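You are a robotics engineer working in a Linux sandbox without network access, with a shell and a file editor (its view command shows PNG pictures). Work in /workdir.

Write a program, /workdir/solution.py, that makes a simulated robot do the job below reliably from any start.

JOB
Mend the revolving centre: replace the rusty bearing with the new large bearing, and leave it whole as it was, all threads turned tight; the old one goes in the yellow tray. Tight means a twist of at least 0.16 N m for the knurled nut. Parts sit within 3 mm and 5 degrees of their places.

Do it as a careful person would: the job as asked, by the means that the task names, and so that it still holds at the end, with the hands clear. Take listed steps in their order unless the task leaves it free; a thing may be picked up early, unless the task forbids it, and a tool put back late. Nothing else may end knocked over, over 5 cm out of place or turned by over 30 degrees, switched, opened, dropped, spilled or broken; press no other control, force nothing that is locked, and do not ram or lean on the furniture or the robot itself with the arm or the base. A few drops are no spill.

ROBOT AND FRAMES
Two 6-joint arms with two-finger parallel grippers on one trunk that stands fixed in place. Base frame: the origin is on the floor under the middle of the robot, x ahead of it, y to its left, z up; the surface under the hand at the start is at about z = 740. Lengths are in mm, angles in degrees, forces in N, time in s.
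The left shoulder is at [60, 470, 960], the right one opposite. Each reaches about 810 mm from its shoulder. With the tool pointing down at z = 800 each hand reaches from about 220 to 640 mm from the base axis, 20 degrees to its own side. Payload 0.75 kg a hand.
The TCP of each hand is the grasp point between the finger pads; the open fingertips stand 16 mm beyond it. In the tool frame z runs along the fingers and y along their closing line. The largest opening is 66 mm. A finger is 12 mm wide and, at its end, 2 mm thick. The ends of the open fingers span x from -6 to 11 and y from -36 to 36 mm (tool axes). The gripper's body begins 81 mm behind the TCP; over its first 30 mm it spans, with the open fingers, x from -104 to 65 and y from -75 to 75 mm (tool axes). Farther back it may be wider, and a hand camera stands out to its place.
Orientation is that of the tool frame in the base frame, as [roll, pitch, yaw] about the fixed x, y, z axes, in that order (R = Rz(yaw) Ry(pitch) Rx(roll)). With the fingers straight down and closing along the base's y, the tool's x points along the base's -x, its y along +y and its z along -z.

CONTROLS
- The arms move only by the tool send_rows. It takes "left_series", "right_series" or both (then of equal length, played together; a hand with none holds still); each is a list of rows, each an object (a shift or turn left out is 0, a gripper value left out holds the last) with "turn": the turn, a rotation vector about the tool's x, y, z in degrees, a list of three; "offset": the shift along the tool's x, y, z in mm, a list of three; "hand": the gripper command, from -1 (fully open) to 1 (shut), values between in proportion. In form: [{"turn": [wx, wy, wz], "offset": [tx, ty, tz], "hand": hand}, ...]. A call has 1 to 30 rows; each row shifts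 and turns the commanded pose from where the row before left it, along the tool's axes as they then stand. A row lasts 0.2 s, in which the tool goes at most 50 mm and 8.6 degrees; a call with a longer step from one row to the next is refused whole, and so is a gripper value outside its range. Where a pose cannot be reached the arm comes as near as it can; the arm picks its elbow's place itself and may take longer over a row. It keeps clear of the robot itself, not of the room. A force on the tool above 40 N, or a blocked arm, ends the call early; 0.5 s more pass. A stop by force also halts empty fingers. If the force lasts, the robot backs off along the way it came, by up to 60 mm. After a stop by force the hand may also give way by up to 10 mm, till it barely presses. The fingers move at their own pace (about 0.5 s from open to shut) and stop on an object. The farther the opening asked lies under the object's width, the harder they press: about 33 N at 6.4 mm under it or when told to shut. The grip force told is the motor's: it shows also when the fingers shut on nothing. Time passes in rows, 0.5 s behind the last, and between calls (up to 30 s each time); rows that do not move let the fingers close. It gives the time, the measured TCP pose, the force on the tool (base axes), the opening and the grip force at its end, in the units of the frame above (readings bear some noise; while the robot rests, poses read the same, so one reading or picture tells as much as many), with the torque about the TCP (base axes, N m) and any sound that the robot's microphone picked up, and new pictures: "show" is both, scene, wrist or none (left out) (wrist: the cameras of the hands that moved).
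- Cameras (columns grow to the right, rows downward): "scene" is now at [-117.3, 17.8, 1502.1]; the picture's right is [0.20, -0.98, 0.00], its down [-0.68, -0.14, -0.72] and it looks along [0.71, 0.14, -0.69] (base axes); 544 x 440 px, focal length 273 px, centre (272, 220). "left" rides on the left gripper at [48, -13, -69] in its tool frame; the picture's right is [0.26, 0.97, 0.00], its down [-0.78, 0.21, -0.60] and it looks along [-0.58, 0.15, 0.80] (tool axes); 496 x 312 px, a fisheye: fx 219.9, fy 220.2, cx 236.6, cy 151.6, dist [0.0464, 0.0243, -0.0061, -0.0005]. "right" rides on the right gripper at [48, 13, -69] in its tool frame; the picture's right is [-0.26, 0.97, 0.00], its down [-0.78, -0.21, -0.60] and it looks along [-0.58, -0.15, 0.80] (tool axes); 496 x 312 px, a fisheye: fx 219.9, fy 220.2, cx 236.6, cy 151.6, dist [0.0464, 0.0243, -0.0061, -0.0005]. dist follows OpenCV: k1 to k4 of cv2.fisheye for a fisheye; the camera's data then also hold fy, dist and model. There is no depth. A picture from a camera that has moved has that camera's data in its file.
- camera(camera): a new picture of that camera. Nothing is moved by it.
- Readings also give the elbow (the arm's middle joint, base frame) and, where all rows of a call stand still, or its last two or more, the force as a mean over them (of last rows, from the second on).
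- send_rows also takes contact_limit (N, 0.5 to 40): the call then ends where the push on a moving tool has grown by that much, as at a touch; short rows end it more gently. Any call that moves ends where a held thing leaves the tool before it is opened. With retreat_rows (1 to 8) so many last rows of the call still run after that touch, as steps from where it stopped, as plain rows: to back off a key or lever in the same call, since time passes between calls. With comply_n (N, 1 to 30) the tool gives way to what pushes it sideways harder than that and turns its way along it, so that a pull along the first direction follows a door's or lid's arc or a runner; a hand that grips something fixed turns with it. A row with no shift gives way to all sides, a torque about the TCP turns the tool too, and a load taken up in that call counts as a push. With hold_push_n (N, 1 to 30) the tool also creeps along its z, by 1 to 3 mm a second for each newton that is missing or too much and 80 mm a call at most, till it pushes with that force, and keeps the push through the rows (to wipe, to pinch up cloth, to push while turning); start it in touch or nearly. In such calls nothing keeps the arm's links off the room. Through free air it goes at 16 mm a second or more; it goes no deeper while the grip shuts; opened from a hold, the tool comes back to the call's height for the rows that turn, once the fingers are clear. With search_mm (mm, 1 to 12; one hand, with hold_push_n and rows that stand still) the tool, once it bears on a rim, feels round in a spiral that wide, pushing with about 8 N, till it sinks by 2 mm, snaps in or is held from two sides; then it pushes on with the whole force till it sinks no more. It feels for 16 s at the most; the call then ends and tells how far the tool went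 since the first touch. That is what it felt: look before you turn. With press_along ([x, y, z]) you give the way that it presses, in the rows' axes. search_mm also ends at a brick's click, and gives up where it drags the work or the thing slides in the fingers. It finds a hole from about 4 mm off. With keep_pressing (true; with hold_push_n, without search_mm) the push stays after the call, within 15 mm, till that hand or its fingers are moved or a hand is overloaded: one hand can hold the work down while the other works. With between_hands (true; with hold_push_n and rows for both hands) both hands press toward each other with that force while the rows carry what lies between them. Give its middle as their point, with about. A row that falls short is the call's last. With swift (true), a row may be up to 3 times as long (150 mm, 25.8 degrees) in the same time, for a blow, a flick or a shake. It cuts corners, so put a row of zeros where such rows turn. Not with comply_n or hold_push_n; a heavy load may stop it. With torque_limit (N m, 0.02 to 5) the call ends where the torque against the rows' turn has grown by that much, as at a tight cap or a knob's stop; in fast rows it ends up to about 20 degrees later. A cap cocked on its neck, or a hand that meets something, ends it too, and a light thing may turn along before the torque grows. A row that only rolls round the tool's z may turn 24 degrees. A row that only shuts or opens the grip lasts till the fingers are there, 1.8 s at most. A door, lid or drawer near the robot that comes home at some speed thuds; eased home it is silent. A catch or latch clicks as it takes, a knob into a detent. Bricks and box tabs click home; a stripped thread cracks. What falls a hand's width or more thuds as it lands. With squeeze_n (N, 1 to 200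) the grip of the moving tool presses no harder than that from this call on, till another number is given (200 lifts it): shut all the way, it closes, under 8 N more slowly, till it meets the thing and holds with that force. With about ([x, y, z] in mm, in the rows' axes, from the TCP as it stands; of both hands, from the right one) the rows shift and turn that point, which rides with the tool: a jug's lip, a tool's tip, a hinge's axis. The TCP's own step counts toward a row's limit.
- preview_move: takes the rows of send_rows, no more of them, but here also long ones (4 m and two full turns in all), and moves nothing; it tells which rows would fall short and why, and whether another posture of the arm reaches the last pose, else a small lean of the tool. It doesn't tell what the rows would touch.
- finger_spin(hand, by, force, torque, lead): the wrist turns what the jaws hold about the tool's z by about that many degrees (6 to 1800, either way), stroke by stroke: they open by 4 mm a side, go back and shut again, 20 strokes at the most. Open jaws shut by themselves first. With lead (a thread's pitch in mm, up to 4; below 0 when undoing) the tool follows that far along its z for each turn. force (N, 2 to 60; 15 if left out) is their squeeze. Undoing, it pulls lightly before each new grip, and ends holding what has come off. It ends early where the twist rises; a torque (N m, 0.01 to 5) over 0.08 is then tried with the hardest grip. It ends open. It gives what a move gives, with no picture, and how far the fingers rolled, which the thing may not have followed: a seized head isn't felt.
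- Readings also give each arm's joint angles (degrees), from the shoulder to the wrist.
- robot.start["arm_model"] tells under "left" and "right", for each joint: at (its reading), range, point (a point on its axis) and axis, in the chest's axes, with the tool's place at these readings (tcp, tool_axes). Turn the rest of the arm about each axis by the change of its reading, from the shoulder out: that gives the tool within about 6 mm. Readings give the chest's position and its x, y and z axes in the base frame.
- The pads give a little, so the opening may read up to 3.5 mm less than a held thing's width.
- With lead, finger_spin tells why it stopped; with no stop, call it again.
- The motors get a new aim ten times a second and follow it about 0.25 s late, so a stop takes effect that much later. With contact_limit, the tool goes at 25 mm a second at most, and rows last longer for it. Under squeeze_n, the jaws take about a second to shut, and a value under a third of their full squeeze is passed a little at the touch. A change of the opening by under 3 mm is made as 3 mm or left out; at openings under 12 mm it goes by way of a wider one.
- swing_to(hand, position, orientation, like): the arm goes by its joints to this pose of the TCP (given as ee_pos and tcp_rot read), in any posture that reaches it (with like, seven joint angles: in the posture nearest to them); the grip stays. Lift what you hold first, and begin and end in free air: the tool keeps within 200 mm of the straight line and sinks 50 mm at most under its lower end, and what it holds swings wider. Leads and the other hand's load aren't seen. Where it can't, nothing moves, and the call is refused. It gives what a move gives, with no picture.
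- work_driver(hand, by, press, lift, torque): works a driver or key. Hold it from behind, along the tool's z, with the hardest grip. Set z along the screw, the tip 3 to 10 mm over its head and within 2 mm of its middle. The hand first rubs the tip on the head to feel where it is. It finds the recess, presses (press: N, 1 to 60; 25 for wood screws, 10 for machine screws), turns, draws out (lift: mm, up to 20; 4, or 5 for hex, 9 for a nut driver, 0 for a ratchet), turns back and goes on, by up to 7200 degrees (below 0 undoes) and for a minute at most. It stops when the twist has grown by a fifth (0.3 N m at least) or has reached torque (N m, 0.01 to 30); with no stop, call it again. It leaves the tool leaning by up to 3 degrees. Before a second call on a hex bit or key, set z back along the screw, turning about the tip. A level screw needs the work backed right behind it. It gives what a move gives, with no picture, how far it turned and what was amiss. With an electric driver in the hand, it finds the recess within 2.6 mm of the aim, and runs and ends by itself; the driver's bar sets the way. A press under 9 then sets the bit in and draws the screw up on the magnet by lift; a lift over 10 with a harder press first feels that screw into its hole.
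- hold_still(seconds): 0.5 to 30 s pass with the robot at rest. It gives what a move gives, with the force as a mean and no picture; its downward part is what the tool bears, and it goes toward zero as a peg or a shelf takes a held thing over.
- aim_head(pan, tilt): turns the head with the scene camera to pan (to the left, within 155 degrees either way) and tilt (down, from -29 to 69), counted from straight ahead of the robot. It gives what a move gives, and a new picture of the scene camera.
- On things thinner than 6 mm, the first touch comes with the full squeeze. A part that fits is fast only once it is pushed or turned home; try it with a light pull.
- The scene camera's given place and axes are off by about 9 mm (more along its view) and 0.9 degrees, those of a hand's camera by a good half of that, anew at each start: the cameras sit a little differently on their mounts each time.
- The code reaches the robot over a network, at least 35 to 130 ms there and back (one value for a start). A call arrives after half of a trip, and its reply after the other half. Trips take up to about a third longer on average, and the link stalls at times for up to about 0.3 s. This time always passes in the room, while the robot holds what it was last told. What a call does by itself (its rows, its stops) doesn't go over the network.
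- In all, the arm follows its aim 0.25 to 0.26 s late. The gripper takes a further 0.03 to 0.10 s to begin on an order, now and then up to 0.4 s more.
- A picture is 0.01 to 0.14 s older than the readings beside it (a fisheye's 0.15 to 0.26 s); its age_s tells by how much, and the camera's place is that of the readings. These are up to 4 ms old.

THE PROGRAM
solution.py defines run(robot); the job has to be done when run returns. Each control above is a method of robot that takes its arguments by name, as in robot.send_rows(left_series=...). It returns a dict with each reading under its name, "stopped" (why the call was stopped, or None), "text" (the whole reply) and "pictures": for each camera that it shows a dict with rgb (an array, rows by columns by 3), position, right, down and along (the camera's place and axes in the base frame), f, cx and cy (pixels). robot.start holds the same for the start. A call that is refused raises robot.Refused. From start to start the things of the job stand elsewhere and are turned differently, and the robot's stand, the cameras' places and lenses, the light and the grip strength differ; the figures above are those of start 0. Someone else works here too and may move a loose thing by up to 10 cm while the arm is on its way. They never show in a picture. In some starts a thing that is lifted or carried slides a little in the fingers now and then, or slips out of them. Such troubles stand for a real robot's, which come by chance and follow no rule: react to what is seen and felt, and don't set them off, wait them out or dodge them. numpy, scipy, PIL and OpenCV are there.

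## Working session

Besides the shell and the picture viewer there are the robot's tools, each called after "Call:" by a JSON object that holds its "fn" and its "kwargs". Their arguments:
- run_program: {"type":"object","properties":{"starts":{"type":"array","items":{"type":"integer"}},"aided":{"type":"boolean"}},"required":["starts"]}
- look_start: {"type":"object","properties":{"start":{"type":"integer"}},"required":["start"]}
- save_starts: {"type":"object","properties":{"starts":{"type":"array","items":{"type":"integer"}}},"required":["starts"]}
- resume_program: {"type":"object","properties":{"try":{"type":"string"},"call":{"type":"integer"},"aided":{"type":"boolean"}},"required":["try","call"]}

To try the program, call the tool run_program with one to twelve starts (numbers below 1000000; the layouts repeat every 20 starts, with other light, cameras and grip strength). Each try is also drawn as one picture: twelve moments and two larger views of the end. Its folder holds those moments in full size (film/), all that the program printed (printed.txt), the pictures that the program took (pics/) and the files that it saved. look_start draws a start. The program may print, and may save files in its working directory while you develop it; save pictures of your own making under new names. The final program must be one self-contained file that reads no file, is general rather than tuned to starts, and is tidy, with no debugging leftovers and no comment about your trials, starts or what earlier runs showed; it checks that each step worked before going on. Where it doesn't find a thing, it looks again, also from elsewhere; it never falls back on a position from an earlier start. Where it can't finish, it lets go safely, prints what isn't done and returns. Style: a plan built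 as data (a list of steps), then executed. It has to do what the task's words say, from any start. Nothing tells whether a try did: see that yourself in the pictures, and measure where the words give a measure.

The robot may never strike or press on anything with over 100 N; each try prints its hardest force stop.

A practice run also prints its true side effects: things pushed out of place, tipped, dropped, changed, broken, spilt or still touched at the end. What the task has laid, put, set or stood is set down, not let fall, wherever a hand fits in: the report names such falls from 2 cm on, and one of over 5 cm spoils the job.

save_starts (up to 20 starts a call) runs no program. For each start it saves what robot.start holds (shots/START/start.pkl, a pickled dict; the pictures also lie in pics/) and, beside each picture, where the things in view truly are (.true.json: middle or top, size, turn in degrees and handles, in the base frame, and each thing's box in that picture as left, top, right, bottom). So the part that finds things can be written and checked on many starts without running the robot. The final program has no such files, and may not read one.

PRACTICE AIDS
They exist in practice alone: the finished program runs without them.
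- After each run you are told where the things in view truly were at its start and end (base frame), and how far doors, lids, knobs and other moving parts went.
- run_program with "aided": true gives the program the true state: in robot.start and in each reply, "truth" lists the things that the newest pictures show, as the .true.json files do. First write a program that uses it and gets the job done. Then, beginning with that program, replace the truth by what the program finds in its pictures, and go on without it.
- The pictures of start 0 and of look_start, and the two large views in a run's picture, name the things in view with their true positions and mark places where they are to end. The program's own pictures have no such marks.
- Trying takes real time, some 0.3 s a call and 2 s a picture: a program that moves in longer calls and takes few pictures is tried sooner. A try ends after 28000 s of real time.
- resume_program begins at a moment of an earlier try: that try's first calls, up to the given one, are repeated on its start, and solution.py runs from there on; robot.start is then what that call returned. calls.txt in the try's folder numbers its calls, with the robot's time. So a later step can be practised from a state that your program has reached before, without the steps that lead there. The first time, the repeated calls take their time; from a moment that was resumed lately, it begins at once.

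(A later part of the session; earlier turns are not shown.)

```bash
cd /workdir; ls runs/*; cat runs/003*/printed.txt | cut -c1-700
```

```text
runs/002_start0:
calls.txt
film
film.png
pics
printed.txt
solution.py

runs/003_start0:
calls.txt
film
film.png
log.pkl
pics
printed.txt
solution.py
swing 1.4 [437.4, 146.0, 920.7] [178.9, -1.1, 179.9] [40.7, 32.0, 0.0, 70.1, -0.1, 79.5, 40.6] [-4.5, 3.1, -0.4] 65.9 None
hold 2.9 [437.7, 145.1, 921.1] [179.1, -1.0, 179.9] [40.7, 32.0, 0.0, 69.9, 0.0, 79.5, 40.6] [-2.8, 3.2, -0.5] 65.9 None
hold 8.5 [438.1, 144.3, 921.2] [179.1, -1.0, 179.9] [40.7, 32.1, 0.0, 69.7, 0.0, 79.5, 40.6] [-3.1, 2.1, -0.5] 65.9 None
zero 9.3 [438.1, 144.2, 921.2] [179.2, -0.9, 179.9] [40.7, 32.1, 0.0, 69.7, 0.0, 79.5, 40.6] [-1.9, 2.1, -0.3] 65.9 None
clock: 9.3
left_ee_pos: [438.1, 144.2, 921.2]
left_tcp_rot: [179.2, -0.9, 179.9]
left_ft_force: [-1.9, 2.1, -0.3]
left_mean force: [-2.4, 2.33, -0.1]
left_moment: [0.04, -0.02, -0.05]
left_opening: 65.9
left_grip_force: 0.1
left_joint angles: [40.7, 32.1, 0.0, 69.7, 0.0, 79.5, 40.6]
left_elbow: [218.9, 332.9, 1181.9]
right_ee_pos: [282.4, -60.6, 1073.7]
right_tcp_rot: [-178.9, -0.4, -179.7]
right_ft_force: [-0.4, -0.9, -0.9]
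right_mean force: [-0.87, -0.91, -0.88]
right_moment: [0.01, 0.02, 0.05]
right_opening: 65.9
right_grip_force: 0.1
right_joint angles: [61.5, 24.1, 0.0, 53.5, -0.1, 103.5, 61.2]
right_elbow: [144.1, -314.1, 1209.0]
left joints allow a turn about the tool's z of: [210.0, -130.0]
chest position: [0.2, -0.0, 960.1]
chest axes: [[1.0, 0.0, 0.0], [0.0, 1.0, 0.0], [0.0, 0.0, 1.0]]
head pan, tilt: [11.3, 43.7]
dict_keys(['stopped', 'text', 'clock', 'left_ee_pos', 'left_tcp_rot', 'left_ft_force', 'left_mean force', 'left_moment', 'left_opening', 'left_grip_force', 'left_joint angles', 'left_elbow', 'right_ee_pos', 'right_tcp_rot', 'right_ft_force', 'right_mean force', 'right_moment', 'right_opening', 'right_grip_force', 'right_joint angles', 'right_elbow', "left joints allow a turn about the tool's z of", 'chest position', 'chest axes', 'head pan, tilt', 'pictures'])
zero 10.1 [438.2, 144.1, 921.2] [179.2, -0.9, 179.9] [40.7, 32.1, 0.0, 69.7, 0.0, 79.5, 40.6] [-2.7, 2.7, 0.2] 65.9 None
{'stopped': None, 'text': 'left hand would fall short: row 1 (row 1: the arm is stretched; short by 201.0 mm and 0.0 degrees; no clear posture reaches the last pose from here)', 'left hand would fall short': 'row 1 (row 1: the arm is stretched; short by 201.0 mm and 0.0 degrees; no clear posture reaches the last pose from here)', 'pictures': {}}
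{'stopped': None, 'text': 'every row is in reach', 'every row is in reach': '', 'pictures': {}}
[2, 0, 0] 11.0 [438.5, 143.9, 921.4] [179.3, -0.8, -180.0] [40.8, 32.1, 0.0, 69.7, 0.0, 79.3, 40.7] [0.7, -0.8, 0.8] 65.9 None
[2, 0, 0] 11.8 [437.3, 143.9, 919.2] [179.2, -0.9, -180.0] [40.8, 32.1, 0.0, 70.1, 0.0, 79.0, 40.8] [2.0, -1.8, 0.8] 65.9 None
[2, 0, 0] 12.5 [434.2, 143.9, 915.8] [178.9, -1.2, -180.0] [41.1, 32.1, 0.0, 70.8, 0.0, 78.7, 41.0] [3.3, -3.0, -0.2] 65.9 None
[2, 0, 0] 13.3 [432.7, 143.5, 913.9] [178.8, -1.3, -180.0] [41.2, 32.1, 0.0, 71.2, 0.0, 78.6, 41.2] [4.3, -3.3, 0.4] 65.9 None
[2, 0, 0] 14.1 [430.7, 144.1, 912.8] [178.7, -1.5, -180.0] [41.3, 31.9, 0.0, 71.8, 0.0, 78.4, 41.3] [4.6, -4.7, -0.3] 65.9 None
[2, 0, 0] 14.8 [428.5, 144.0, 912.1] [178.6, -1.5, -180.0] [41.5, 31.7, 0.0, 72.2, 0.0, 78.2, 41.5] [3.9, -3.6, -0.7] 65.9 None
[2, 0, 0] 15.6 [426.6, 144.1, 913.0] [178.6, -1.5, -179.9] [41.6, 31.4, 0.0, 72.7, 0.0, 78.1, 41.6] [4.3, -2.9, 0.4] 65.9 None
[2, 0, 0] 16.4 [424.8, 143.7, 912.6] [178.6, -1.5, -179.9] [41.8, 31.1, 0.0, 73.2, 0.0, 77.8, 41.8] [4.4, -2.6, -0.3] 65.9 None
[-2, 0, 0] 17.2 [424.7, 143.7, 912.7] [178.6, -1.5, -179.9] [41.8, 31.1, 0.0, 73.2, 0.0, 77.8, 41.8] [2.6, -2.8, 0.2] 65.9 None
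[-2, 0, 0] 18.0 [424.3, 144.0, 912.9] [178.5, -1.6, -179.9] [41.8, 31.1, 0.0, 73.2, 0.0, 78.0, 41.8] [-1.1, 0.1, -0.9] 65.9 None
[-2, 0, 0] 18.7 [425.4, 143.0, 915.7] [178.7, -1.4, -179.9] [41.8, 31.1, 0.0, 72.6, 0.0, 78.3, 41.8] [-2.6, 1.3, -0.3] 65.9 None
[-2, 0, 0] 19.5 [427.2, 141.6, 918.7] [179.0, -1.1, -180.0] [41.8, 31.1, 0.0, 72.0, 0.0, 78.5, 41.8] [-2.9, 2.4, -0.8] 65.9 None
[-2, 0, 0] 20.3 [428.1, 141.0, 920.3] [179.1, -1.0, -180.0] [41.8, 31.1, 0.0, 71.7, 0.0, 78.6, 41.7] [-3.6, 1.9, -1.2] 65.9 None
[-2, 0, 0] 21.0 [429.8, 140.5, 920.8] [179.1, -1.0, -180.0] [41.7, 31.3, 0.0, 71.2, 0.0, 78.8, 41.6] [-3.8, 3.8, 0.4] 65.9 None
[-2, 0, 0] 21.8 [431.4, 141.0, 921.0] [179.1, -1.0, 179.9] [41.5, 31.5, 0.0, 70.8, 0.0, 79.0, 41.4] [-3.7, 2.8, -1.4] 65.9 None
[-2, 0, 0] 22.6 [433.6, 140.5, 921.0] [179.1, -1.0, 179.9] [41.4, 32.0, 0.0, 70.0, 0.0, 79.3, 41.3] [-4.5, 3.1, -0.6] 65.9 None
[-2, 0, 0] 23.4 [436.2, 140.8, 920.6] [179.1, -1.0, 179.9] [41.2, 32.3, 0.0, 69.5, 0.0, 79.5, 41.0] [-4.1, 2.1, -0.6] 65.9 None
[-2, 0, 0] 24.1 [437.8, 140.3, 920.3] [179.1, -1.0, 179.9] [41.1, 32.7, 0.0, 68.9, 0.0, 79.8, 40.9] [-3.3, 2.2, 0.1] 65.9 None
[-2, 0, 0] 24.9 [440.1, 141.1, 920.1] [179.1, -1.0, 179.9] [40.9, 33.0, 0.0, 68.4, 0.0, 80.0, 40.7] [-4.8, 3.6, -0.5] 65.9 None
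[-2, 0, 0] 25.7 [441.5, 140.7, 920.8] [179.1, -1.0, 179.9] [40.8, 33.3, 0.0, 67.8, 0.0, 80.3, 40.6] [-4.9, 2.8, -1.6] 65.9 None
[-2, 0, 0] 26.5 [444.3, 141.2, 920.2] [179.1, -1.0, 179.9] [40.5, 33.7, 0.0, 67.3, 0.0, 80.5, 40.4] [-3.2, 3.0, -0.5] 65.9 None
[-2, 0, 0] 27.3 [445.9, 140.8, 920.1] [179.1, -1.0, 179.9] [40.4, 34.0, 0.0, 66.6, 0.0, 80.7, 40.3] [-3.9, 2.4, -0.9] 65.9 None
[2, 0, 0] 28.0 [446.1, 141.0, 920.1] [179.1, -1.0, -180.0] [40.4, 34.0, 0.0, 66.6, 0.0, 80.7, 40.3] [-1.4, 1.2, 0.3] 65.9 None
[2, 0, 0] 28.8 [446.7, 140.7, 919.9] [179.2, -0.9, -180.0] [40.4, 34.0, 0.0, 66.6, 0.0, 80.6, 40.3] [1.5, -1.9, 0.2] 65.9 None
[2, 0, 0] 29.6 [445.9, 141.5, 917.7] [179.1, -1.1, 180.0] [40.4, 34.0, 0.0, 67.1, 0.0, 80.3, 40.3] [2.4, -2.5, 0.3] 65.9 None
[2, 0, 0] 30.4 [443.5, 143.4, 912.8] [178.8, -1.5, -180.0] [40.4, 34.0, 0.0, 68.1, 0.0, 79.9, 40.3] [3.9, -3.8, 0.5] 65.9 None
[2, 0, 0] 31.1 [442.4, 144.7, 911.8] [178.7, -1.6, 180.0] [40.4, 33.8, 0.0, 68.6, 0.0, 79.7, 40.4] [5.3, -3.1, -1.2] 65.9 None
[2, 0, 0] 31.9 [441.5, 144.6, 911.5] [178.6, -1.6, 180.0] [40.5, 33.6, 0.0, 69.0, 0.0, 79.5, 40.4] [4.5, -3.8, -0.6] 65.9 None
[0, 2, 0] 32.7 [440.6, 145.3, 911.6] [178.7, -1.6, 180.0] [40.5, 33.4, 0.0, 69.3, 0.0, 79.3, 40.4] [3.8, -4.4, 0.1] 65.9 None
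[0, 2, 0] 33.6 [439.7, 146.1, 911.5] [178.7, -1.6, 180.0] [40.5, 33.1, 0.0, 69.9, 0.0, 79.1, 40.4] [4.8, -4.5, -0.7] 65.9 None
[0, 2, 0] 34.3 [438.1, 147.0, 911.8] [178.7, -1.6, 180.0] [40.5, 32.8, 0.0, 70.4, 0.0, 78.9, 40.4] [3.6, -4.1, -0.1] 65.9 None
[0, 2, 0] 35.1 [437.4, 147.8, 912.3] [178.7, -1.5, -180.0] [40.5, 32.5, 0.0, 70.9, 0.0, 78.7, 40.4] [4.0, -4.6, -1.2] 65.9 None
[0, 2, 0] 35.9 [436.9, 148.8, 912.7] [178.7, -1.5, 179.9] [40.4, 32.2, 0.0, 71.2, 0.0, 78.6, 40.3] [4.5, -3.5, -0.7] 65.9 None
[0, 2, 0] 36.6 [436.8, 150.8, 912.3] [178.7, -1.5, -180.0] [40.3, 31.9, 0.0, 71.8, 0.0, 78.4, 40.2] [4.3, -4.1, -0.4] 65.9 None
[0, 2, 0] 37.4 [436.4, 152.2, 912.0] [178.7, -1.6, -180.0] [40.2, 31.8, 0.0, 72.1, 0.0, 78.2, 40.1] [4.4, -4.1, 0.1] 65.9 None
[0, 2, 0] 38.2 [436.8, 154.9, 912.5] [178.7, -1.6, -180.0] [39.9, 31.5, 0.0, 72.5, 0.0, 78.1, 39.8] [2.8, -4.2, -0.6] 65.9 None
[0, -2, 0] 39.0 [436.8, 155.0, 912.6] [178.7, -1.6, -180.0] [39.9, 31.5, 0.0, 72.5, 0.0, 78.1, 39.8] [2.7, -3.3, -0.5] 65.9 None
[0, -2, 0] 39.7 [436.7, 155.1, 912.7] [178.7, -1.6, -180.0] [39.9, 31.5, 0.0, 72.5, 0.0, 78.2, 39.8] [0.1, 0.0, -1.4] 65.9 None
[0, -2, 0] 40.5 [437.2, 154.6, 914.0] [178.7, -1.6, -180.0] [39.9, 31.5, 0.0, 72.3, 0.0, 78.4, 39.8] [-1.9, 2.2, -1.1] 65.9 None
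[0, -2, 0] 41.3 [437.8, 153.9, 915.7] [178.8, -1.5, -180.0] [39.9, 31.5, 0.0, 71.9, 0.0, 78.6, 39.8] [-2.9, 2.2, -1.0] 65.9 None
[0, -2, 0] 42.1 [439.3, 152.0, 918.8] [179.1, -1.1, -179.9] [40.0, 31.5, 0.0, 71.2, 0.0, 78.8, 40.0] [-2.8, 3.7, -0.5] 65.9 None
[0, -2, 0] 42.9 [439.0, 149.9, 920.7] [179.2, -1.0, -179.9] [40.2, 31.5, 0.0, 70.8, 0.0, 79.0, 40.2] [-3.0, 3.9, -0.5] 65.9 None
[0, -2, 0] 43.7 [438.8, 148.0, 920.4] [179.2, -1.0, -180.0] [40.4, 31.8, 0.0, 70.5, 0.0, 79.1, 40.3] [-4.2, 3.9, -0.2] 65.9 None
[0, -2, 0] 44.5 [438.7, 145.9, 921.1] [179.2, -1.0, -180.0] [40.5, 32.0, 0.0, 69.9, 0.0, 79.4, 40.5] [-4.1, 3.9, -0.8] 65.9 None
[0, -2, 0] 45.2 [438.6, 143.6, 920.7] [179.2, -1.0, -180.0] [40.7, 32.3, 0.0, 69.5, 0.0, 79.5, 40.7] [-3.6, 4.2, -0.6] 65.9 None
[0, -2, 0] 46.0 [438.3, 141.6, 920.2] [179.1, -1.0, -180.0] [40.9, 32.6, 0.0, 69.1, 0.0, 79.7, 40.9] [-3.2, 3.2, 0.2] 65.9 None
[0, -2, 0] 46.8 [439.0, 139.9, 920.5] [179.1, -1.0, -180.0] [41.0, 33.0, 0.0, 68.3, 0.0, 80.1, 41.0] [-4.1, 2.7, -0.2] 65.9 None
[0, -2, 0] 47.5 [438.9, 137.8, 920.1] [179.1, -1.0, -180.0] [41.2, 33.3, 0.0, 68.0, 0.0, 80.1, 41.2] [-4.5, 3.8, -0.6] 65.9 None
[0, -2, 0] 48.3 [439.1, 135.9, 920.4] [179.1, -1.0, -180.0] [41.4, 33.6, 0.0, 67.4, 0.0, 80.4, 41.4] [-4.8, 3.9, -0.1] 65.9 None
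[0, -2, 0] 49.1 [439.1, 133.9, 919.7] [179.1, -1.0, -179.9] [41.6, 33.9, 0.0, 67.0, 0.0, 80.5, 41.6] [-4.1, 3.9, -0.6] 65.9 None
[0, 2, 0] 49.9 [439.2, 133.6, 919.7] [179.2, -1.0, -179.9] [41.6, 33.9, 0.0, 67.0, 0.0, 80.5, 41.6] [-0.5, -0.4, 1.2] 65.9 None
[0, 2, 0] 50.7 [439.4, 133.4, 919.6] [179.2, -0.9, -179.9] [41.6, 33.9, 0.0, 67.0, 0.0, 80.3, 41.6] [2.1, -2.1, 0.9] 65.9 None
[0, 2, 0] 51.4 [437.9, 134.7, 916.6] [179.0, -1.1, -179.9] [41.6, 33.9, 0.0, 67.6, 0.0, 80.1, 41.6] [3.4, -2.7, 0.2] 65.9 None
[0, 2, 0] 52.2 [436.4, 136.0, 913.3] [178.8, -1.4, -179.9] [41.6, 33.9, 0.0, 68.3, 0.0, 79.8, 41.6] [3.0, -2.5, 0.7] 65.9 None
[0, 2, 0] 53.0 [436.1, 136.9, 911.5] [178.7, -1.5, 180.0] [41.5, 33.8, 0.0, 68.6, 0.1, 79.6, 41.4] [2.9, -3.4, 0.5] 65.9 None
[0, 2, 0] 53.8 [436.3, 139.3, 911.4] [178.6, -1.6, 179.9] [41.3, 33.6, 0.0, 69.1, 0.1, 79.4, 41.2] [4.4, -4.3, 0.5] 65.9 None
[0, 0, 2] 54.5 [436.5, 139.2, 911.3] [178.7, -1.5, 179.9] [41.3, 33.6, 0.0, 69.2, 0.1, 79.3, 41.1] [4.0, -3.7, -0.4] 65.9 None
[0, 0, 2] 55.3 [436.5, 139.4, 909.9] [178.8, -1.4, 179.9] [41.3, 33.5, 0.0, 69.5, 0.1, 78.9, 41.1] [4.0, -3.1, 0.4] 65.9 None
[0, 0, 2] 56.1 [436.1, 139.6, 908.3] [178.8, -1.4, 179.9] [41.3, 33.5, 0.0, 69.8, 0.1, 78.5, 41.1] [1.8, -2.9, 0.2] 65.9 None
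[0, 0, 2] 56.9 [436.8, 139.2, 908.2] [178.9, -1.2, 179.9] [41.3, 33.5, 0.0, 69.9, 0.1, 78.3, 41.1] [2.4, -2.4, 0.2] 65.9 None
[0, 0, 2] 57.7 [436.5, 139.9, 906.2] [178.9, -1.3, -180.0] [41.3, 33.5, 0.0, 70.3, 0.1, 77.9, 41.1] [3.0, -2.6, 0.4] 65.9 None
[0, 0, 2] 58.4 [437.1, 139.2, 906.0] [179.1, -1.1, 180.0] [41.2, 33.5, 0.0, 70.4, 0.1, 77.6, 41.1] [2.5, -3.1, 0.8] 65.9 None
[0, 0, 2] 59.2 [436.6, 139.7, 904.2] [179.1, -1.1, 180.0] [41.2, 33.5, 0.0, 70.7, 0.1, 77.3, 41.1] [3.3, -2.5, 0.0] 65.9 None
[0, 0, 2] 60.0 [436.7, 139.8, 902.9] [179.2, -1.0, 179.9] [41.2, 33.5, 0.0, 71.0, 0.1, 76.9, 41.1] [2.0, -2.4, 0.5] 65.9 None
[0, 0, -2] 60.8 [436.4, 140.1, 902.8] [179.1, -1.1, 179.9] [41.2, 33.5, 0.0, 71.0, 0.1, 77.0, 41.1] [0.4, -1.5, 1.1] 65.9 None
[0, 0, -2] 61.5 [435.6, 140.6, 902.8] [178.9, -1.3, 179.9] [41.2, 33.5, 0.0, 71.0, 0.1, 77.3, 41.1] [-0.4, 0.0, -0.2] 65.9 None
[0, 0, -2] 62.3 [434.6, 142.0, 902.9] [178.6, -1.6, -180.0] [41.2, 33.5, 0.0, 71.0, 0.1, 77.7, 41.1] [-1.4, 0.5, -1.5] 65.9 None
[0, 0, -2] 63.1 [433.9, 142.3, 903.4] [178.4, -1.8, 180.0] [41.2, 33.4, 0.0, 71.0, 0.1, 78.0, 41.1] [-1.3, 0.7, -1.4] 65.9 None
[0, 0, -2] 63.9 [434.5, 142.0, 905.4] [178.5, -1.8, -180.0] [41.2, 33.4, 0.0, 70.5, 0.1, 78.4, 41.1] [-2.1, 1.1, -1.2] 65.9 None
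[0, 0, -2] 64.7 [434.5, 141.9, 906.4] [178.4, -1.8, -180.0] [41.2, 33.4, 0.0, 70.4, 0.1, 78.7, 41.1] [-1.1, 0.6, -2.0] 65.9 None
[0, 0, -2] 65.4 [434.3, 142.3, 907.0] [178.3, -1.9, -180.0] [41.2, 33.4, 0.0, 70.3, 0.1, 78.9, 41.1] [0.6, -0.1, -2.5] 65.9 None
[0, 0, -2] 66.2 [434.1, 142.3, 907.9] [178.3, -2.0, -180.0] [41.2, 33.4, 0.0, 70.1, 0.1, 79.1, 41.1] [-0.8, 0.0, -1.3] 65.9 None
[0, 0, -2] 67.0 [434.3, 142.3, 910.1] [178.2, -2.1, 180.0] [41.2, 33.4, 0.0, 69.7, 0.1, 79.7, 41.1] [0.4, 0.0, -1.3] 65.9 None
[0, 0, -2] 67.7 [434.6, 142.0, 911.9] [178.2, -2.1, 180.0] [41.2, 33.4, 0.0, 69.4, 0.1, 79.9, 41.1] [-0.8, 0.3, -1.2] 65.9 None
[0, 0, -2] 68.5 [434.8, 142.1, 913.7] [178.2, -2.1, 180.0] [41.2, 33.4, 0.0, 69.1, 0.1, 80.4, 41.1] [-0.2, 0.1, -1.6] 65.9 None
[0, 0, -2] 69.3 [434.8, 142.1, 914.9] [178.2, -2.2, -180.0] [41.2, 33.4, 0.0, 68.8, 0.1, 80.7, 41.1] [-0.1, -0.2, -1.3] 65.9 None
[0, 0, -2] 70.0 [434.7, 142.0, 917.2] [178.2, -2.2, -180.0] [41.2, 33.3, 0.0, 68.6, 0.1, 81.0, 41.1] [1.0, 0.7, -2.0] 65.9 None
[0, 0, -2] 70.8 [434.9, 142.1, 918.4] [178.1, -2.2, -180.0] [41.2, 33.2, 0.0, 68.4, 0.1, 81.3, 41.1] [0.1, -0.9, -2.1] 65.9 None
[0, 0, 2] 71.6 [435.2, 141.6, 918.9] [178.3, -2.0, -180.0] [41.2, 33.2, 0.0, 68.3, 0.1, 81.2, 41.1] [0.7, -1.6, -1.4] 65.9 None
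[0, 0, 2] 72.4 [436.2, 141.0, 919.2] [178.5, -1.8, 180.0] [41.2, 33.2, 0.0, 68.3, 0.1, 80.9, 41.1] [1.7, -2.5, -1.5] 65.9 None
[0, 0, 2] 73.2 [437.2, 140.2, 919.3] [178.7, -1.5, 180.0] [41.1, 33.2, 0.0, 68.3, 0.1, 80.5, 41.0] [3.1, -3.0, -0.4] 65.9 None
[0, 0, 2] 73.9 [437.2, 140.1, 918.3] [178.8, -1.4, 180.0] [41.1, 33.1, 0.0, 68.5, 0.1, 80.2, 41.0] [3.6, -2.4, 0.5] 65.9 None
[0, 0, 2] 74.7 [437.4, 139.9, 917.8] [178.9, -1.3, 180.0] [41.1, 33.1, 0.0, 68.6, 0.1, 80.0, 41.0] [3.5, -3.0, 0.1] 65.9 None
[0, 0, 2] 75.5 [437.5, 140.1, 915.9] [179.0, -1.2, -180.0] [41.1, 33.1, 0.0, 69.0, 0.1, 79.5, 41.0] [1.9, -3.3, 0.5] 65.9 None
t[1, 0, 0] 76.3 [436.5, 139.0, 912.5] [179.4, -1.4, 179.8] [41.1, 33.1, 0.0, 69.7, 0.6, 78.7, 40.8] [5.0, -4.7, -0.2] 65.9 None
t[1, 0, 0] 77.0 [436.4, 138.9, 912.1] [-179.8, -1.7, 179.7] [40.8, 32.9, 0.0, 70.2, 1.3, 78.0, 40.2] [4.0, -4.2, 0.0] 65.9 None
t[1, 0, 0] 77.8 [436.5, 139.9, 912.4] [-178.4, -1.7, -179.8] [40.3, 32.1, 0.0, 71.5, 2.5, 76.7, 39.9] [4.0, -3.8, 0.8] 65.9 None
t[1, 0, 0] 78.6 [436.5, 139.4, 912.4] [-177.7, -1.4, -179.8] [40.2, 31.7, 0.0, 72.3, 2.8, 75.7, 39.6] [4.3, -4.1, -0.9] 65.9 None
t[-1, 0, 0] 79.4 [435.7, 143.1, 912.5] [-178.4, -1.9, 179.9] [40.0, 31.6, 0.0, 72.3, 2.5, 76.5, 39.3] [-0.6, 2.0, -2.0] 65.9 None
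t[-1, 0, 0] 80.2 [437.0, 144.4, 916.2] [-178.9, -1.7, 179.8] [40.0, 31.6, 0.0, 71.5, 2.0, 77.5, 39.3] [-2.0, 2.4, -1.3] 65.9 None
t[-1, 0, 0] 81.0 [438.4, 146.0, 920.5] [-179.8, -1.2, -180.0] [40.2, 31.7, 0.0, 70.7, 0.9, 78.5, 40.0] [-2.8, 3.2, -0.2] 65.9 None
t[-1, 0, 0] 81.8 [438.3, 145.8, 920.9] [179.4, -1.2, -179.9] [40.5, 32.0, 0.0, 70.0, 0.4, 79.3, 40.4] [-3.5, 4.3, -1.5] 65.9 None
t[-1, 0, 0] 82.5 [438.8, 144.9, 920.4] [178.2, -1.4, -179.8] [40.8, 32.9, 0.0, 68.6, -0.4, 80.8, 41.0] [-4.0, 4.5, -1.4] 65.9 None
t[-1, 0, 0] 83.3 [437.4, 144.7, 921.1] [177.1, -1.1, -179.8] [41.3, 33.1, 0.0, 68.2, -1.5, 81.5, 41.7] [-4.1, 3.5, -0.6] 65.9 None
t[-1, 0, 0] 84.1 [438.9, 145.8, 920.5] [176.4, -1.1, -179.7] [41.3, 33.6, 0.0, 67.4, -1.9, 82.3, 41.9] [-4.0, 3.9, 0.2] 65.9 None
t[-1, 0, 0] 84.9 [438.2, 145.7, 921.3] [175.4, -1.3, -179.8] [41.6, 34.0, 0.0, 66.6, -2.6, 83.5, 42.1] [-3.9, 3.4, -1.6] 65.9 None
t[1, 0, 0] 85.7 [440.2, 142.5, 920.7] [176.2, -0.8, -179.8] [41.7, 34.1, 0.0, 66.5, -2.3, 82.5, 42.1] [1.6, -1.5, 1.0] 65.9 None
t[1, 0, 0] 86.4 [438.8, 141.4, 918.1] [176.6, -1.0, -179.8] [41.7, 34.1, 0.0, 67.0, -1.8, 82.0, 42.1] [2.5, -1.3, 0.3] 65.9 None
t[1, 0, 0] 87.2 [436.5, 139.1, 913.2] [177.6, -1.5, -179.8] [41.6, 34.1, 0.0, 68.0, -0.8, 80.8, 41.9] [3.7, -4.4, -0.5] 65.9 None
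t[1, 0, 0] 88.0 [436.8, 138.7, 912.3] [178.3, -1.6, -179.9] [41.4, 33.9, 0.0, 68.4, -0.2, 80.1, 41.5] [3.9, -4.2, -0.5] 65.9 None
t[0, 1, 0] 88.8 [435.9, 140.3, 912.4] [178.6, -2.5, -179.9] [41.0, 33.9, 0.0, 68.4, 0.6, 80.5, 40.9] [-0.7, 0.0, -0.8] 65.9 None
t[0, 1, 0] 89.6 [434.7, 141.0, 915.8] [178.4, -3.3, -180.0] [40.9, 33.9, 0.0, 67.8, 1.0, 81.9, 40.6] [-3.2, 2.3, -0.9] 65.9 None
t[0, 1, 0] 90.4 [434.5, 140.3, 920.7] [178.9, -3.9, 179.9] [40.7, 34.0, 0.0, 66.7, 1.8, 83.1, 40.2] [-4.3, 4.0, -1.4] 65.9 None
t[0, 1, 0] 91.2 [434.4, 140.3, 920.5] [178.9, -4.8, 179.9] [40.5, 34.5, 0.0, 65.9, 2.3, 84.0, 39.9] [-3.5, 3.4, -1.4] 65.9 None
t[0, -1, 0] 92.0 [436.7, 139.3, 920.5] [179.2, -4.2, 179.9] [40.4, 34.5, 0.0, 65.9, 2.2, 83.4, 39.9] [0.9, -1.4, 0.7] 65.9 None
t[0, -1, 0] 92.8 [438.8, 141.4, 915.4] [178.8, -3.4, 179.8] [40.4, 34.5, 0.0, 66.8, 1.3, 82.1, 39.9] [4.0, -2.7, -0.6] 65.9 None
t[0, -1, 0] 93.5 [439.7, 143.2, 912.3] [178.5, -2.8, -179.7] [40.4, 34.3, 0.0, 67.7, 0.8, 81.2, 40.5] [4.9, -4.0, 0.1] 65.9 None
t[0, -1, 0] 94.4 [440.2, 143.5, 912.0] [178.7, -1.6, 180.0] [40.6, 33.6, 0.0, 68.9, 0.1, 79.5, 40.6] [4.6, -4.8, -0.3] 65.9 None
t[0, -1, 0] 95.2 [440.5, 143.7, 912.0] [178.8, -1.0, -179.8] [40.7, 33.3, 0.0, 69.6, -0.2, 78.8, 40.9] [5.1, -3.7, 1.1] 65.9 None
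t[0, -1, 0] 96.2 [440.0, 143.8, 912.2] [178.8, 0.3, 180.0] [41.1, 32.4, 0.0, 71.0, -1.1, 77.2, 41.3] [3.0, -3.1, -1.0] 65.9 None
t[0, -1, 0] 96.9 [440.1, 143.8, 912.4] [178.8, 1.4, -179.8] [41.4, 31.8, 0.0, 72.0, -1.9, 76.0, 41.9] [4.8, -3.7, -0.2] 65.9 None
t[0, -1, 0] 97.8 [440.6, 143.7, 911.6] [178.7, 2.3, -179.9] [41.6, 31.5, 0.0, 72.7, -2.6, 75.0, 42.3] [4.8, -2.9, -0.9] 65.9 None
t[0, 1, 0] 98.6 [437.0, 144.4, 911.7] [178.5, 1.6, -179.9] [41.7, 31.3, 0.0, 72.9, -2.2, 75.6, 42.3] [-0.8, 0.5, -0.8] 65.9 None
t[0, 1, 0] 99.3 [435.9, 142.7, 917.4] [178.7, 0.9, -179.9] [41.7, 31.4, 0.0, 71.7, -1.6, 77.2, 42.1] [-3.2, 2.6, 0.1] 65.9 None
t[0, 1, 0] 100.1 [434.8, 140.8, 920.6] [178.9, 0.1, 179.8] [41.6, 31.7, 0.0, 70.6, -0.9, 78.4, 41.6] [-4.4, 3.6, -0.2] 65.9 None
t[0, 1, 0] 100.9 [434.8, 141.1, 920.3] [178.9, -0.7, 179.8] [41.4, 32.1, 0.0, 70.0, -0.3, 79.3, 41.2] [-4.8, 2.8, -0.7] 65.9 None
t[0, 0, 1] 101.7 [434.2, 140.9, 921.1] [178.8, -1.1, 179.2] [41.4, 32.2, 0.0, 69.6, -0.2, 79.8, 40.6] [-4.1, 3.1, -0.8] 65.9 None
t[0, 0, 1] 102.5 [435.2, 140.2, 921.0] [179.0, -0.8, 178.0] [41.4, 32.2, 0.0, 69.6, -0.2, 79.5, 39.4] [-2.3, 2.4, -0.3] 65.9 None
t[0, 0, 1] 103.2 [434.8, 140.2, 920.7] [179.0, -1.1, 177.0] [41.4, 32.4, 0.0, 69.3, -0.1, 79.8, 38.3] [-4.8, 3.4, -1.3] 65.9 None
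t[0, 0, 1] 104.1 [436.1, 138.9, 920.9] [179.3, -0.8, 175.9] [41.4, 32.4, 0.0, 69.3, 0.0, 79.3, 37.2] [0.0, -1.9, 0.5] 65.9 None
t[0, 0, -1] 104.9 [435.8, 139.3, 920.9] [179.4, -1.0, 176.1] [41.3, 32.4, 0.0, 69.3, 0.2, 79.5, 37.2] [-0.2, 1.1, 0.3] 65.9 None
t[0, 0, -1] 105.7 [436.6, 139.0, 920.7] [179.5, -0.8, 177.2] [41.3, 32.4, 0.0, 69.4, 0.2, 79.2, 38.4] [-0.1, 0.0, 0.4] 65.9 None
t[0, 0, -1] 106.5 [435.2, 140.5, 920.8] [179.1, -1.3, 178.2] [41.2, 32.4, 0.0, 69.3, 0.1, 79.9, 39.4] [-1.4, 1.4, 1.0] 65.9 None
t[0, 0, -1] 107.2 [435.6, 140.7, 920.6] [179.0, -1.1, 179.2] [41.2, 32.4, 0.0, 69.3, 0.0, 79.8, 40.4] [-0.3, 0.5, 0.2] 65.9 None
t[0, 0, -1] 108.0 [435.8, 140.9, 920.6] [178.9, -1.0, -179.8] [41.2, 32.4, 0.0, 69.3, -0.1, 79.8, 41.4] [-3.3, 2.5, -0.1] 65.9 None
t[0, 0, -1] 108.8 [436.1, 141.1, 920.6] [178.9, -1.0, -178.8] [41.2, 32.4, 0.0, 69.3, -0.2, 79.8, 42.4] [-1.7, 1.3, 1.1] 65.9 None
t[0, 0, -1] 109.6 [436.0, 140.5, 920.5] [179.0, -1.0, -177.7] [41.2, 32.4, 0.0, 69.3, 0.0, 79.7, 43.5] [-2.0, 1.3, -0.5] 65.9 None
t[0, 0, -1] 110.3 [436.2, 140.8, 920.6] [179.0, -0.9, -176.8] [41.2, 32.4, 0.0, 69.3, -0.1, 79.7, 44.4] [-0.5, 0.8, 0.6] 65.9 None
t[0, 0, 1] 111.1 [436.5, 141.1, 920.6] [178.9, -0.8, -176.8] [41.2, 32.4, 0.0, 69.3, -0.2, 79.7, 44.4] [-1.9, 1.9, -0.2] 65.9 None
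t[0, 0, 1] 112.0 [436.1, 140.9, 920.7] [179.0, -1.0, -177.8] [41.2, 32.4, 0.0, 69.3, 0.0, 79.7, 43.3] [0.9, -0.4, 1.5] 65.9 None
t[0, 0, 1] 112.8 [436.1, 140.3, 920.6] [179.1, -1.0, -178.9] [41.2, 32.4, 0.0, 69.3, 0.1, 79.6, 42.3] [-2.0, 1.4, -0.2] 65.9 None
t[0, 0, 1] 113.5 [436.3, 140.7, 920.6] [179.1, -1.0, -179.7] [41.2, 32.4, 0.0, 69.3, 0.0, 79.6, 41.4] [-0.4, 0.1, 0.2] 65.9 None
```

```bash
cd /workdir; cat > dev/kin.py <<'EOF'
import numpy as np
from scipy.spatial.transform import Rotation as Rot
def R_of(rpy): return Rot.from_euler('xyz',rpy,degrees=True).as_matrix()
def T_of(R,p):
    T=np.eye(4);T[:3,:3]=R;T[:3,3]=p;return T
def rv(v): return Rot.from_rotvec(v).as_matrix()
J=[0,1,3,4,5,6]
class Kin:
    def __init__(s,start,h):
        m=start['arm_model'][h]
        s.at=np.array(m['at'])[J];s.P=np.array(m['point'])[J]+[0,0,960];s.A=np.array(m['axis'])[J];s.A/=np.linalg.norm(s.A,axis=1)[:,None]
        s.T0=T_of(Rot.from_matrix(np.array(m['tool_axes']).T).as_matrix(),np.array(m['tcp'])+[0,0,960])
    def fk(s,q,jac=False):
        T=np.eye(4);ax=[];pt=[]
        for a,p,d in zip(s.A,s.P,np.radians(np.array(q)-s.at)):
            ax.append(T[:3,:3]@a);pt.append(T[:3,:3]@p+T[:3,3])
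            R=rv(a*d);T=T@T_of(R,p-R@p)
        T=T@s.T0
        if not jac: return T
        ax=np.array(ax);pt=np.array(pt)
        return T,np.vstack([np.cross(ax,T[:3,3]-pt).T*np.pi/180,ax.T])
    def ik(s,T,q):
        q=np.array(q,float)
        for i in range(50):
            C,Jm=s.fk(q,True)
            e=np.r_[T[:3,3]-C[:3,3],np.degrees(Rot.from_matrix(T[:3,:3]@C[:3,:3].T).as_rotvec())]
            if np.abs(e).max()<1e-4:break
            d=np.linalg.solve(Jm.T@Jm+1e-6*np.eye(6),Jm.T@e);q+=d*min(1,10/np.abs(d).max())
        return q
EOF
python3 - <<'EOF'
import sys;sys.path.insert(0,'dev')
from kin import *
import pickle,matplotlib;matplotlib.use('Agg');import matplotlib.pyplot as plt
st=pickle.load(open('shots/0/start.pkl','rb'));K=Kin(st,'left')
log=pickle.load(open('runs/003_start0/log.pkl','rb'))
T=T_of(R_of([180,0,180]),[440,140,930]);qc=[];qm=[];ef=[];F=[]
for tag,r in log:
    if tag[0]=='[':T=T@T_of(np.eye(3),eval(tag))
    if tag[0]=='t':T=T@T_of(rv(np.radians(eval(tag[1:]))),[0,0,0])
    q=np.array(r['left_joint angles'])[J];qm.append(q);qc.append(K.ik(T,q));ef.append(K.fk(q)[:3,3]-r['left_ee_pos'])
    F.append(K.fk(q,True)[1].T@np.r_[np.array(r['left_ft_force'])*180/np.pi/1000,r['left_moment']])
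qc=np.array(qc);qm=np.array(qm);F=np.array(F);print(np.mean(ef,0),np.std(ef,0))
f,a=plt.subplots(6,3,figsize=(16,13))
for j in range(6):
    a[j,0].plot(qc[:,j]);a[j,0].plot(qm[:,j]);a[j,1].plot(qc[:,j]-qm[:,j],'.-');a[j,2].plot(qc[:,j]-qm[:,j],F[:,j],'.')
plt.tight_layout();plt.savefig('pics/p.png',dpi=80)
EOF
```

```text
Traceback (most recent call last):
  File "<stdin>", line 3, in <module>
ModuleNotFoundError: No module named 'matplotlib'
```

View /workdir/pics/p.png

```text
The path /workdir/pics/p.png does not exist. Please provide a valid path.
```

```bash
cd /workdir; cat > dev/plot.py <<'EOF'
import numpy as np,cv2
COL=[(200,0,0),(0,0,220),(0,140,0),(0,140,200),(160,0,160),(0,0,0)]
def panel(series,w=480,h=170,dots=False,title=''):
    im=np.full((h,w,3),255,np.uint8)
    S=[(np.arange(len(s)),np.array(s,float)) if not isinstance(s,tuple) else (np.array(s[0],float),np.array(s[1],float)) for s in series]
    x0=min(np.nanmin(s[0]) for s in S);x1=max(np.nanmax(s[0]) for s in S);y0=min(np.nanmin(s[1]) for s in S);y1=max(np.nanmax(s[1]) for s in S)
    X=lambda x:(45+(x-x0)/(x1-x0+1e-9)*(w-55));Y=lambda y:(h-15-(y-y0)/(y1-y0+1e-9)*(h-28))
    for y in np.linspace(y0,y1,5):
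        cv2.line(im,(45,int(Y(y))),(w,int(Y(y))),(225,225,225));cv2.putText(im,'%.2f'%y,(0,int(Y(y))+3),0,.35,(0,0,0))
    for x in np.linspace(x0,x1,5): cv2.putText(im,'%.1f'%x,(int(X(x))-20,h-2),0,.35,(0,0,0))
    cv2.putText(im,title,(60,10),0,.4,(0,0,0))
    for k,(x,y) in enumerate(S):
        ok=np.isfinite(x)&np.isfinite(y);P=np.c_[X(x[ok]),Y(y[ok])].astype(np.int32)
        if not dots: cv2.polylines(im,[P],False,COL[k%6])
        for p in P: cv2.circle(im,tuple(map(int,p)),1 if not dots else 2,COL[k%6],-1)
    return im
def grid(rows,out='/workdir/pics/p.png'): cv2.imwrite(out,np.vstack([np.hstack(r) for r in rows]))
EOF
python3 - <<'EOF'
import sys;sys.path.insert(0,'dev')
from kin import *
from plot import *
import pickle
st=pickle.load(open('shots/0/start.pkl','rb'));K=Kin(st,'left')
log=pickle.load(open('runs/003_start0/log.pkl','rb'))
T=T_of(R_of([180,0,180]),[440,140,930]);qc=[];qm=[];ef=[];F=[]
for tag,r in log:
    if tag[0]=='[':T=T@T_of(np.eye(3),eval(tag))
    if tag[0]=='t':T=T@T_of(rv(np.radians(eval(tag[1:]))),[0,0,0])
    q=np.array(r['left_joint angles'])[J];qc.append(K.ik(T,q));ef.append(K.fk(q)[:3,3]-r['left_ee_pos']);qm.append(q)
    F.append(K.fk(q,True)[1].T@np.r_[np.array(r['left_ft_force'])*180/np.pi/1000,r['left_moment']])
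qc=np.array(qc);qm=np.array(qm);F=np.array(F);print(np.mean(ef,0),np.std(ef,0))
grid([[panel([qc[:,j],qm[:,j]]),panel([qc[:,j]-qm[:,j]]),panel([(qc[:,j]-qm[:,j],F[:,j])],dots=True)] for j in range(6)])
EOF
```

```text
[-0.03327015  0.0290579  -0.01718602] [0.25217482 0.25478573 0.30196712]
```

View /workdir/pics/p.png

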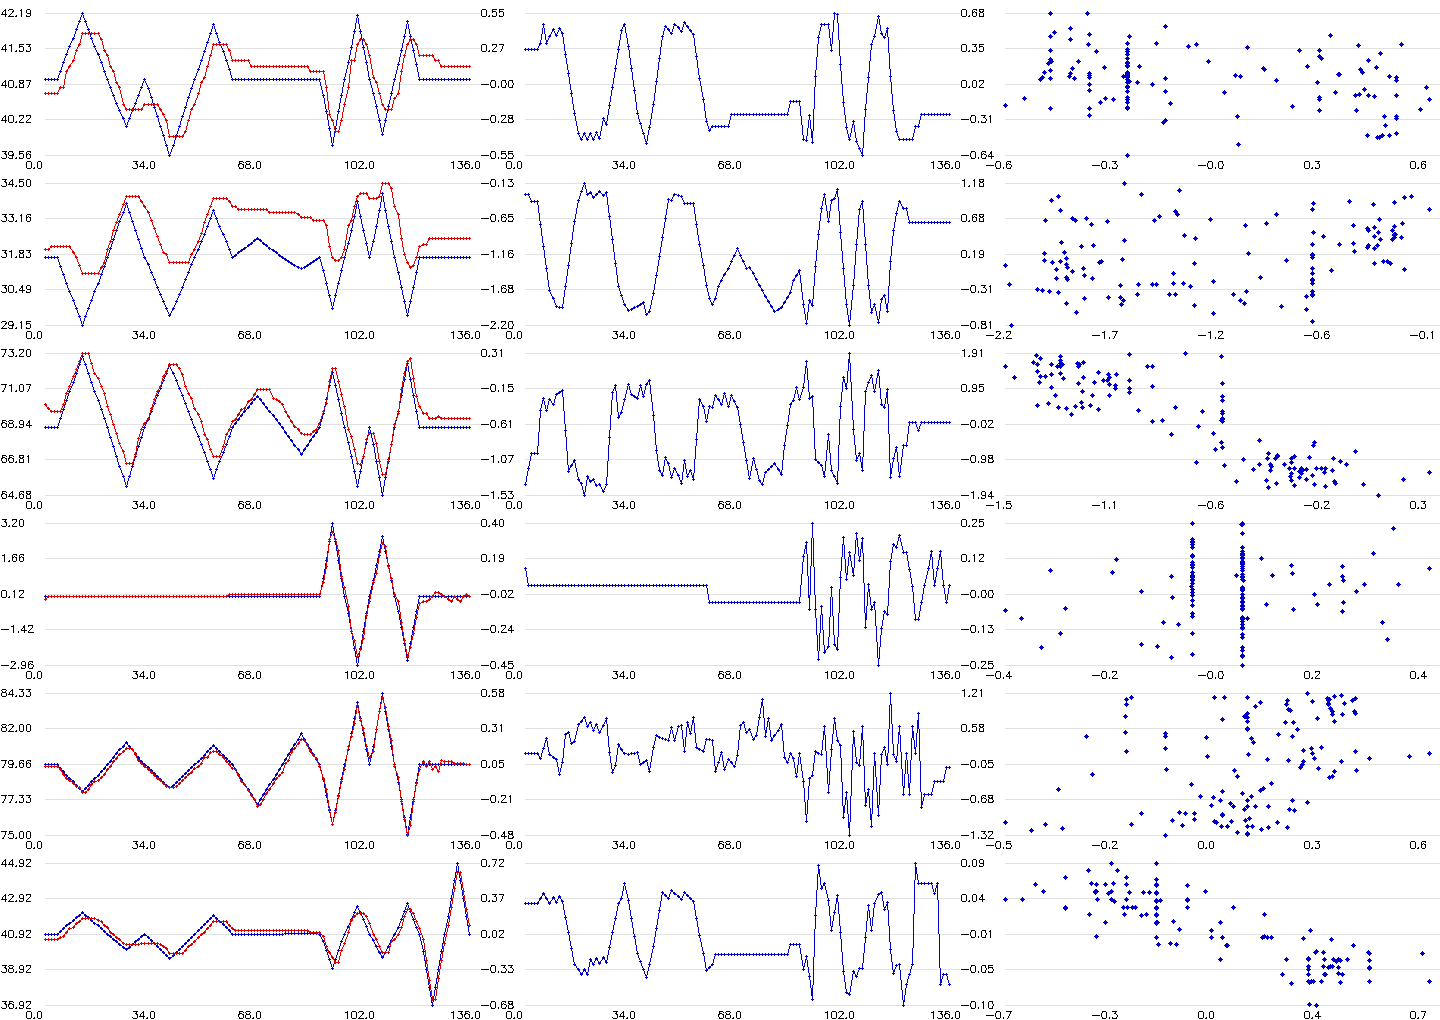

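```bash
cd /workdir
cat > solution.py <<'EOF'
import numpy as np, pickle
from scipy.spatial.transform import Rotation as Rot
def R_of(rpy): return Rot.from_euler('xyz',rpy,degrees=True).as_matrix()
def rpy_of(R): return Rot.from_matrix(R).as_euler('xyz',degrees=True).tolist()
DOWN=np.diag([-1.,1,-1])
Ry=lambda a:Rot.from_euler('y',a,degrees=True).as_matrix()
Rz=lambda a:Rot.from_euler('z',a,degrees=True).as_matrix()
def run(robot):
    log=[]
    C=[np.array(t['centre']) for t in robot.start['truth'] if t['name']=='knurled nut'][0]
    def go(h,p,R):
        try:
            robot.swing_to(hand=h,position=list(map(float,p)),orientation=rpy_of(R));return True
        except robot.Refused as e:
            print('refused',p,e)
    def snap(tag,h):
        r=robot.hold_still(seconds=0.5)
        c=robot.camera(camera=h)
        log.append(dict(tag=tag,hand=h,read={k:v for k,v in r.items() if k not in('text','pictures')},pic=c['pictures'][h]))
    for h,s in (('left',1),('right',-1)):
        go(h,[260,s*330,900],Rz(-s*90)@DOWN)
        for g in (-1,-0.4,0.2,0.8):
            robot.send_rows(**{h+'_series':[{'hand':g}]*4})
            snap('finger',h)
        robot.send_rows(**{h+'_series':[{'hand':-1}]})
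        go(h,[260,s*330,1000],DOWN)
    h='left' if C[1]>20 else 'right'
    c=np.array([C[0],C[1],0])
    for yaw,d,z,t in ((0,50,960,0),(0,10,925,0),(-40,10,925,0),(-40,50,925,0),(-40,80,870,0),(0,80,870,0),(0,90,830,30),(-40,90,830,30),(-40,90,930,0),(-80,30,930,0),(30,30,930,0)):
        if h=='right':yaw=-yaw
        if go(h,c+Rz(yaw)@[-d,0,z],Rz(yaw)@Ry(-t)@DOWN): snap('stand',h)
    pickle.dump(dict(log=log,C=C,model=robot.start['arm_model']),open('log.pkl','wb'))
EOF
```

```text
(no output)
```

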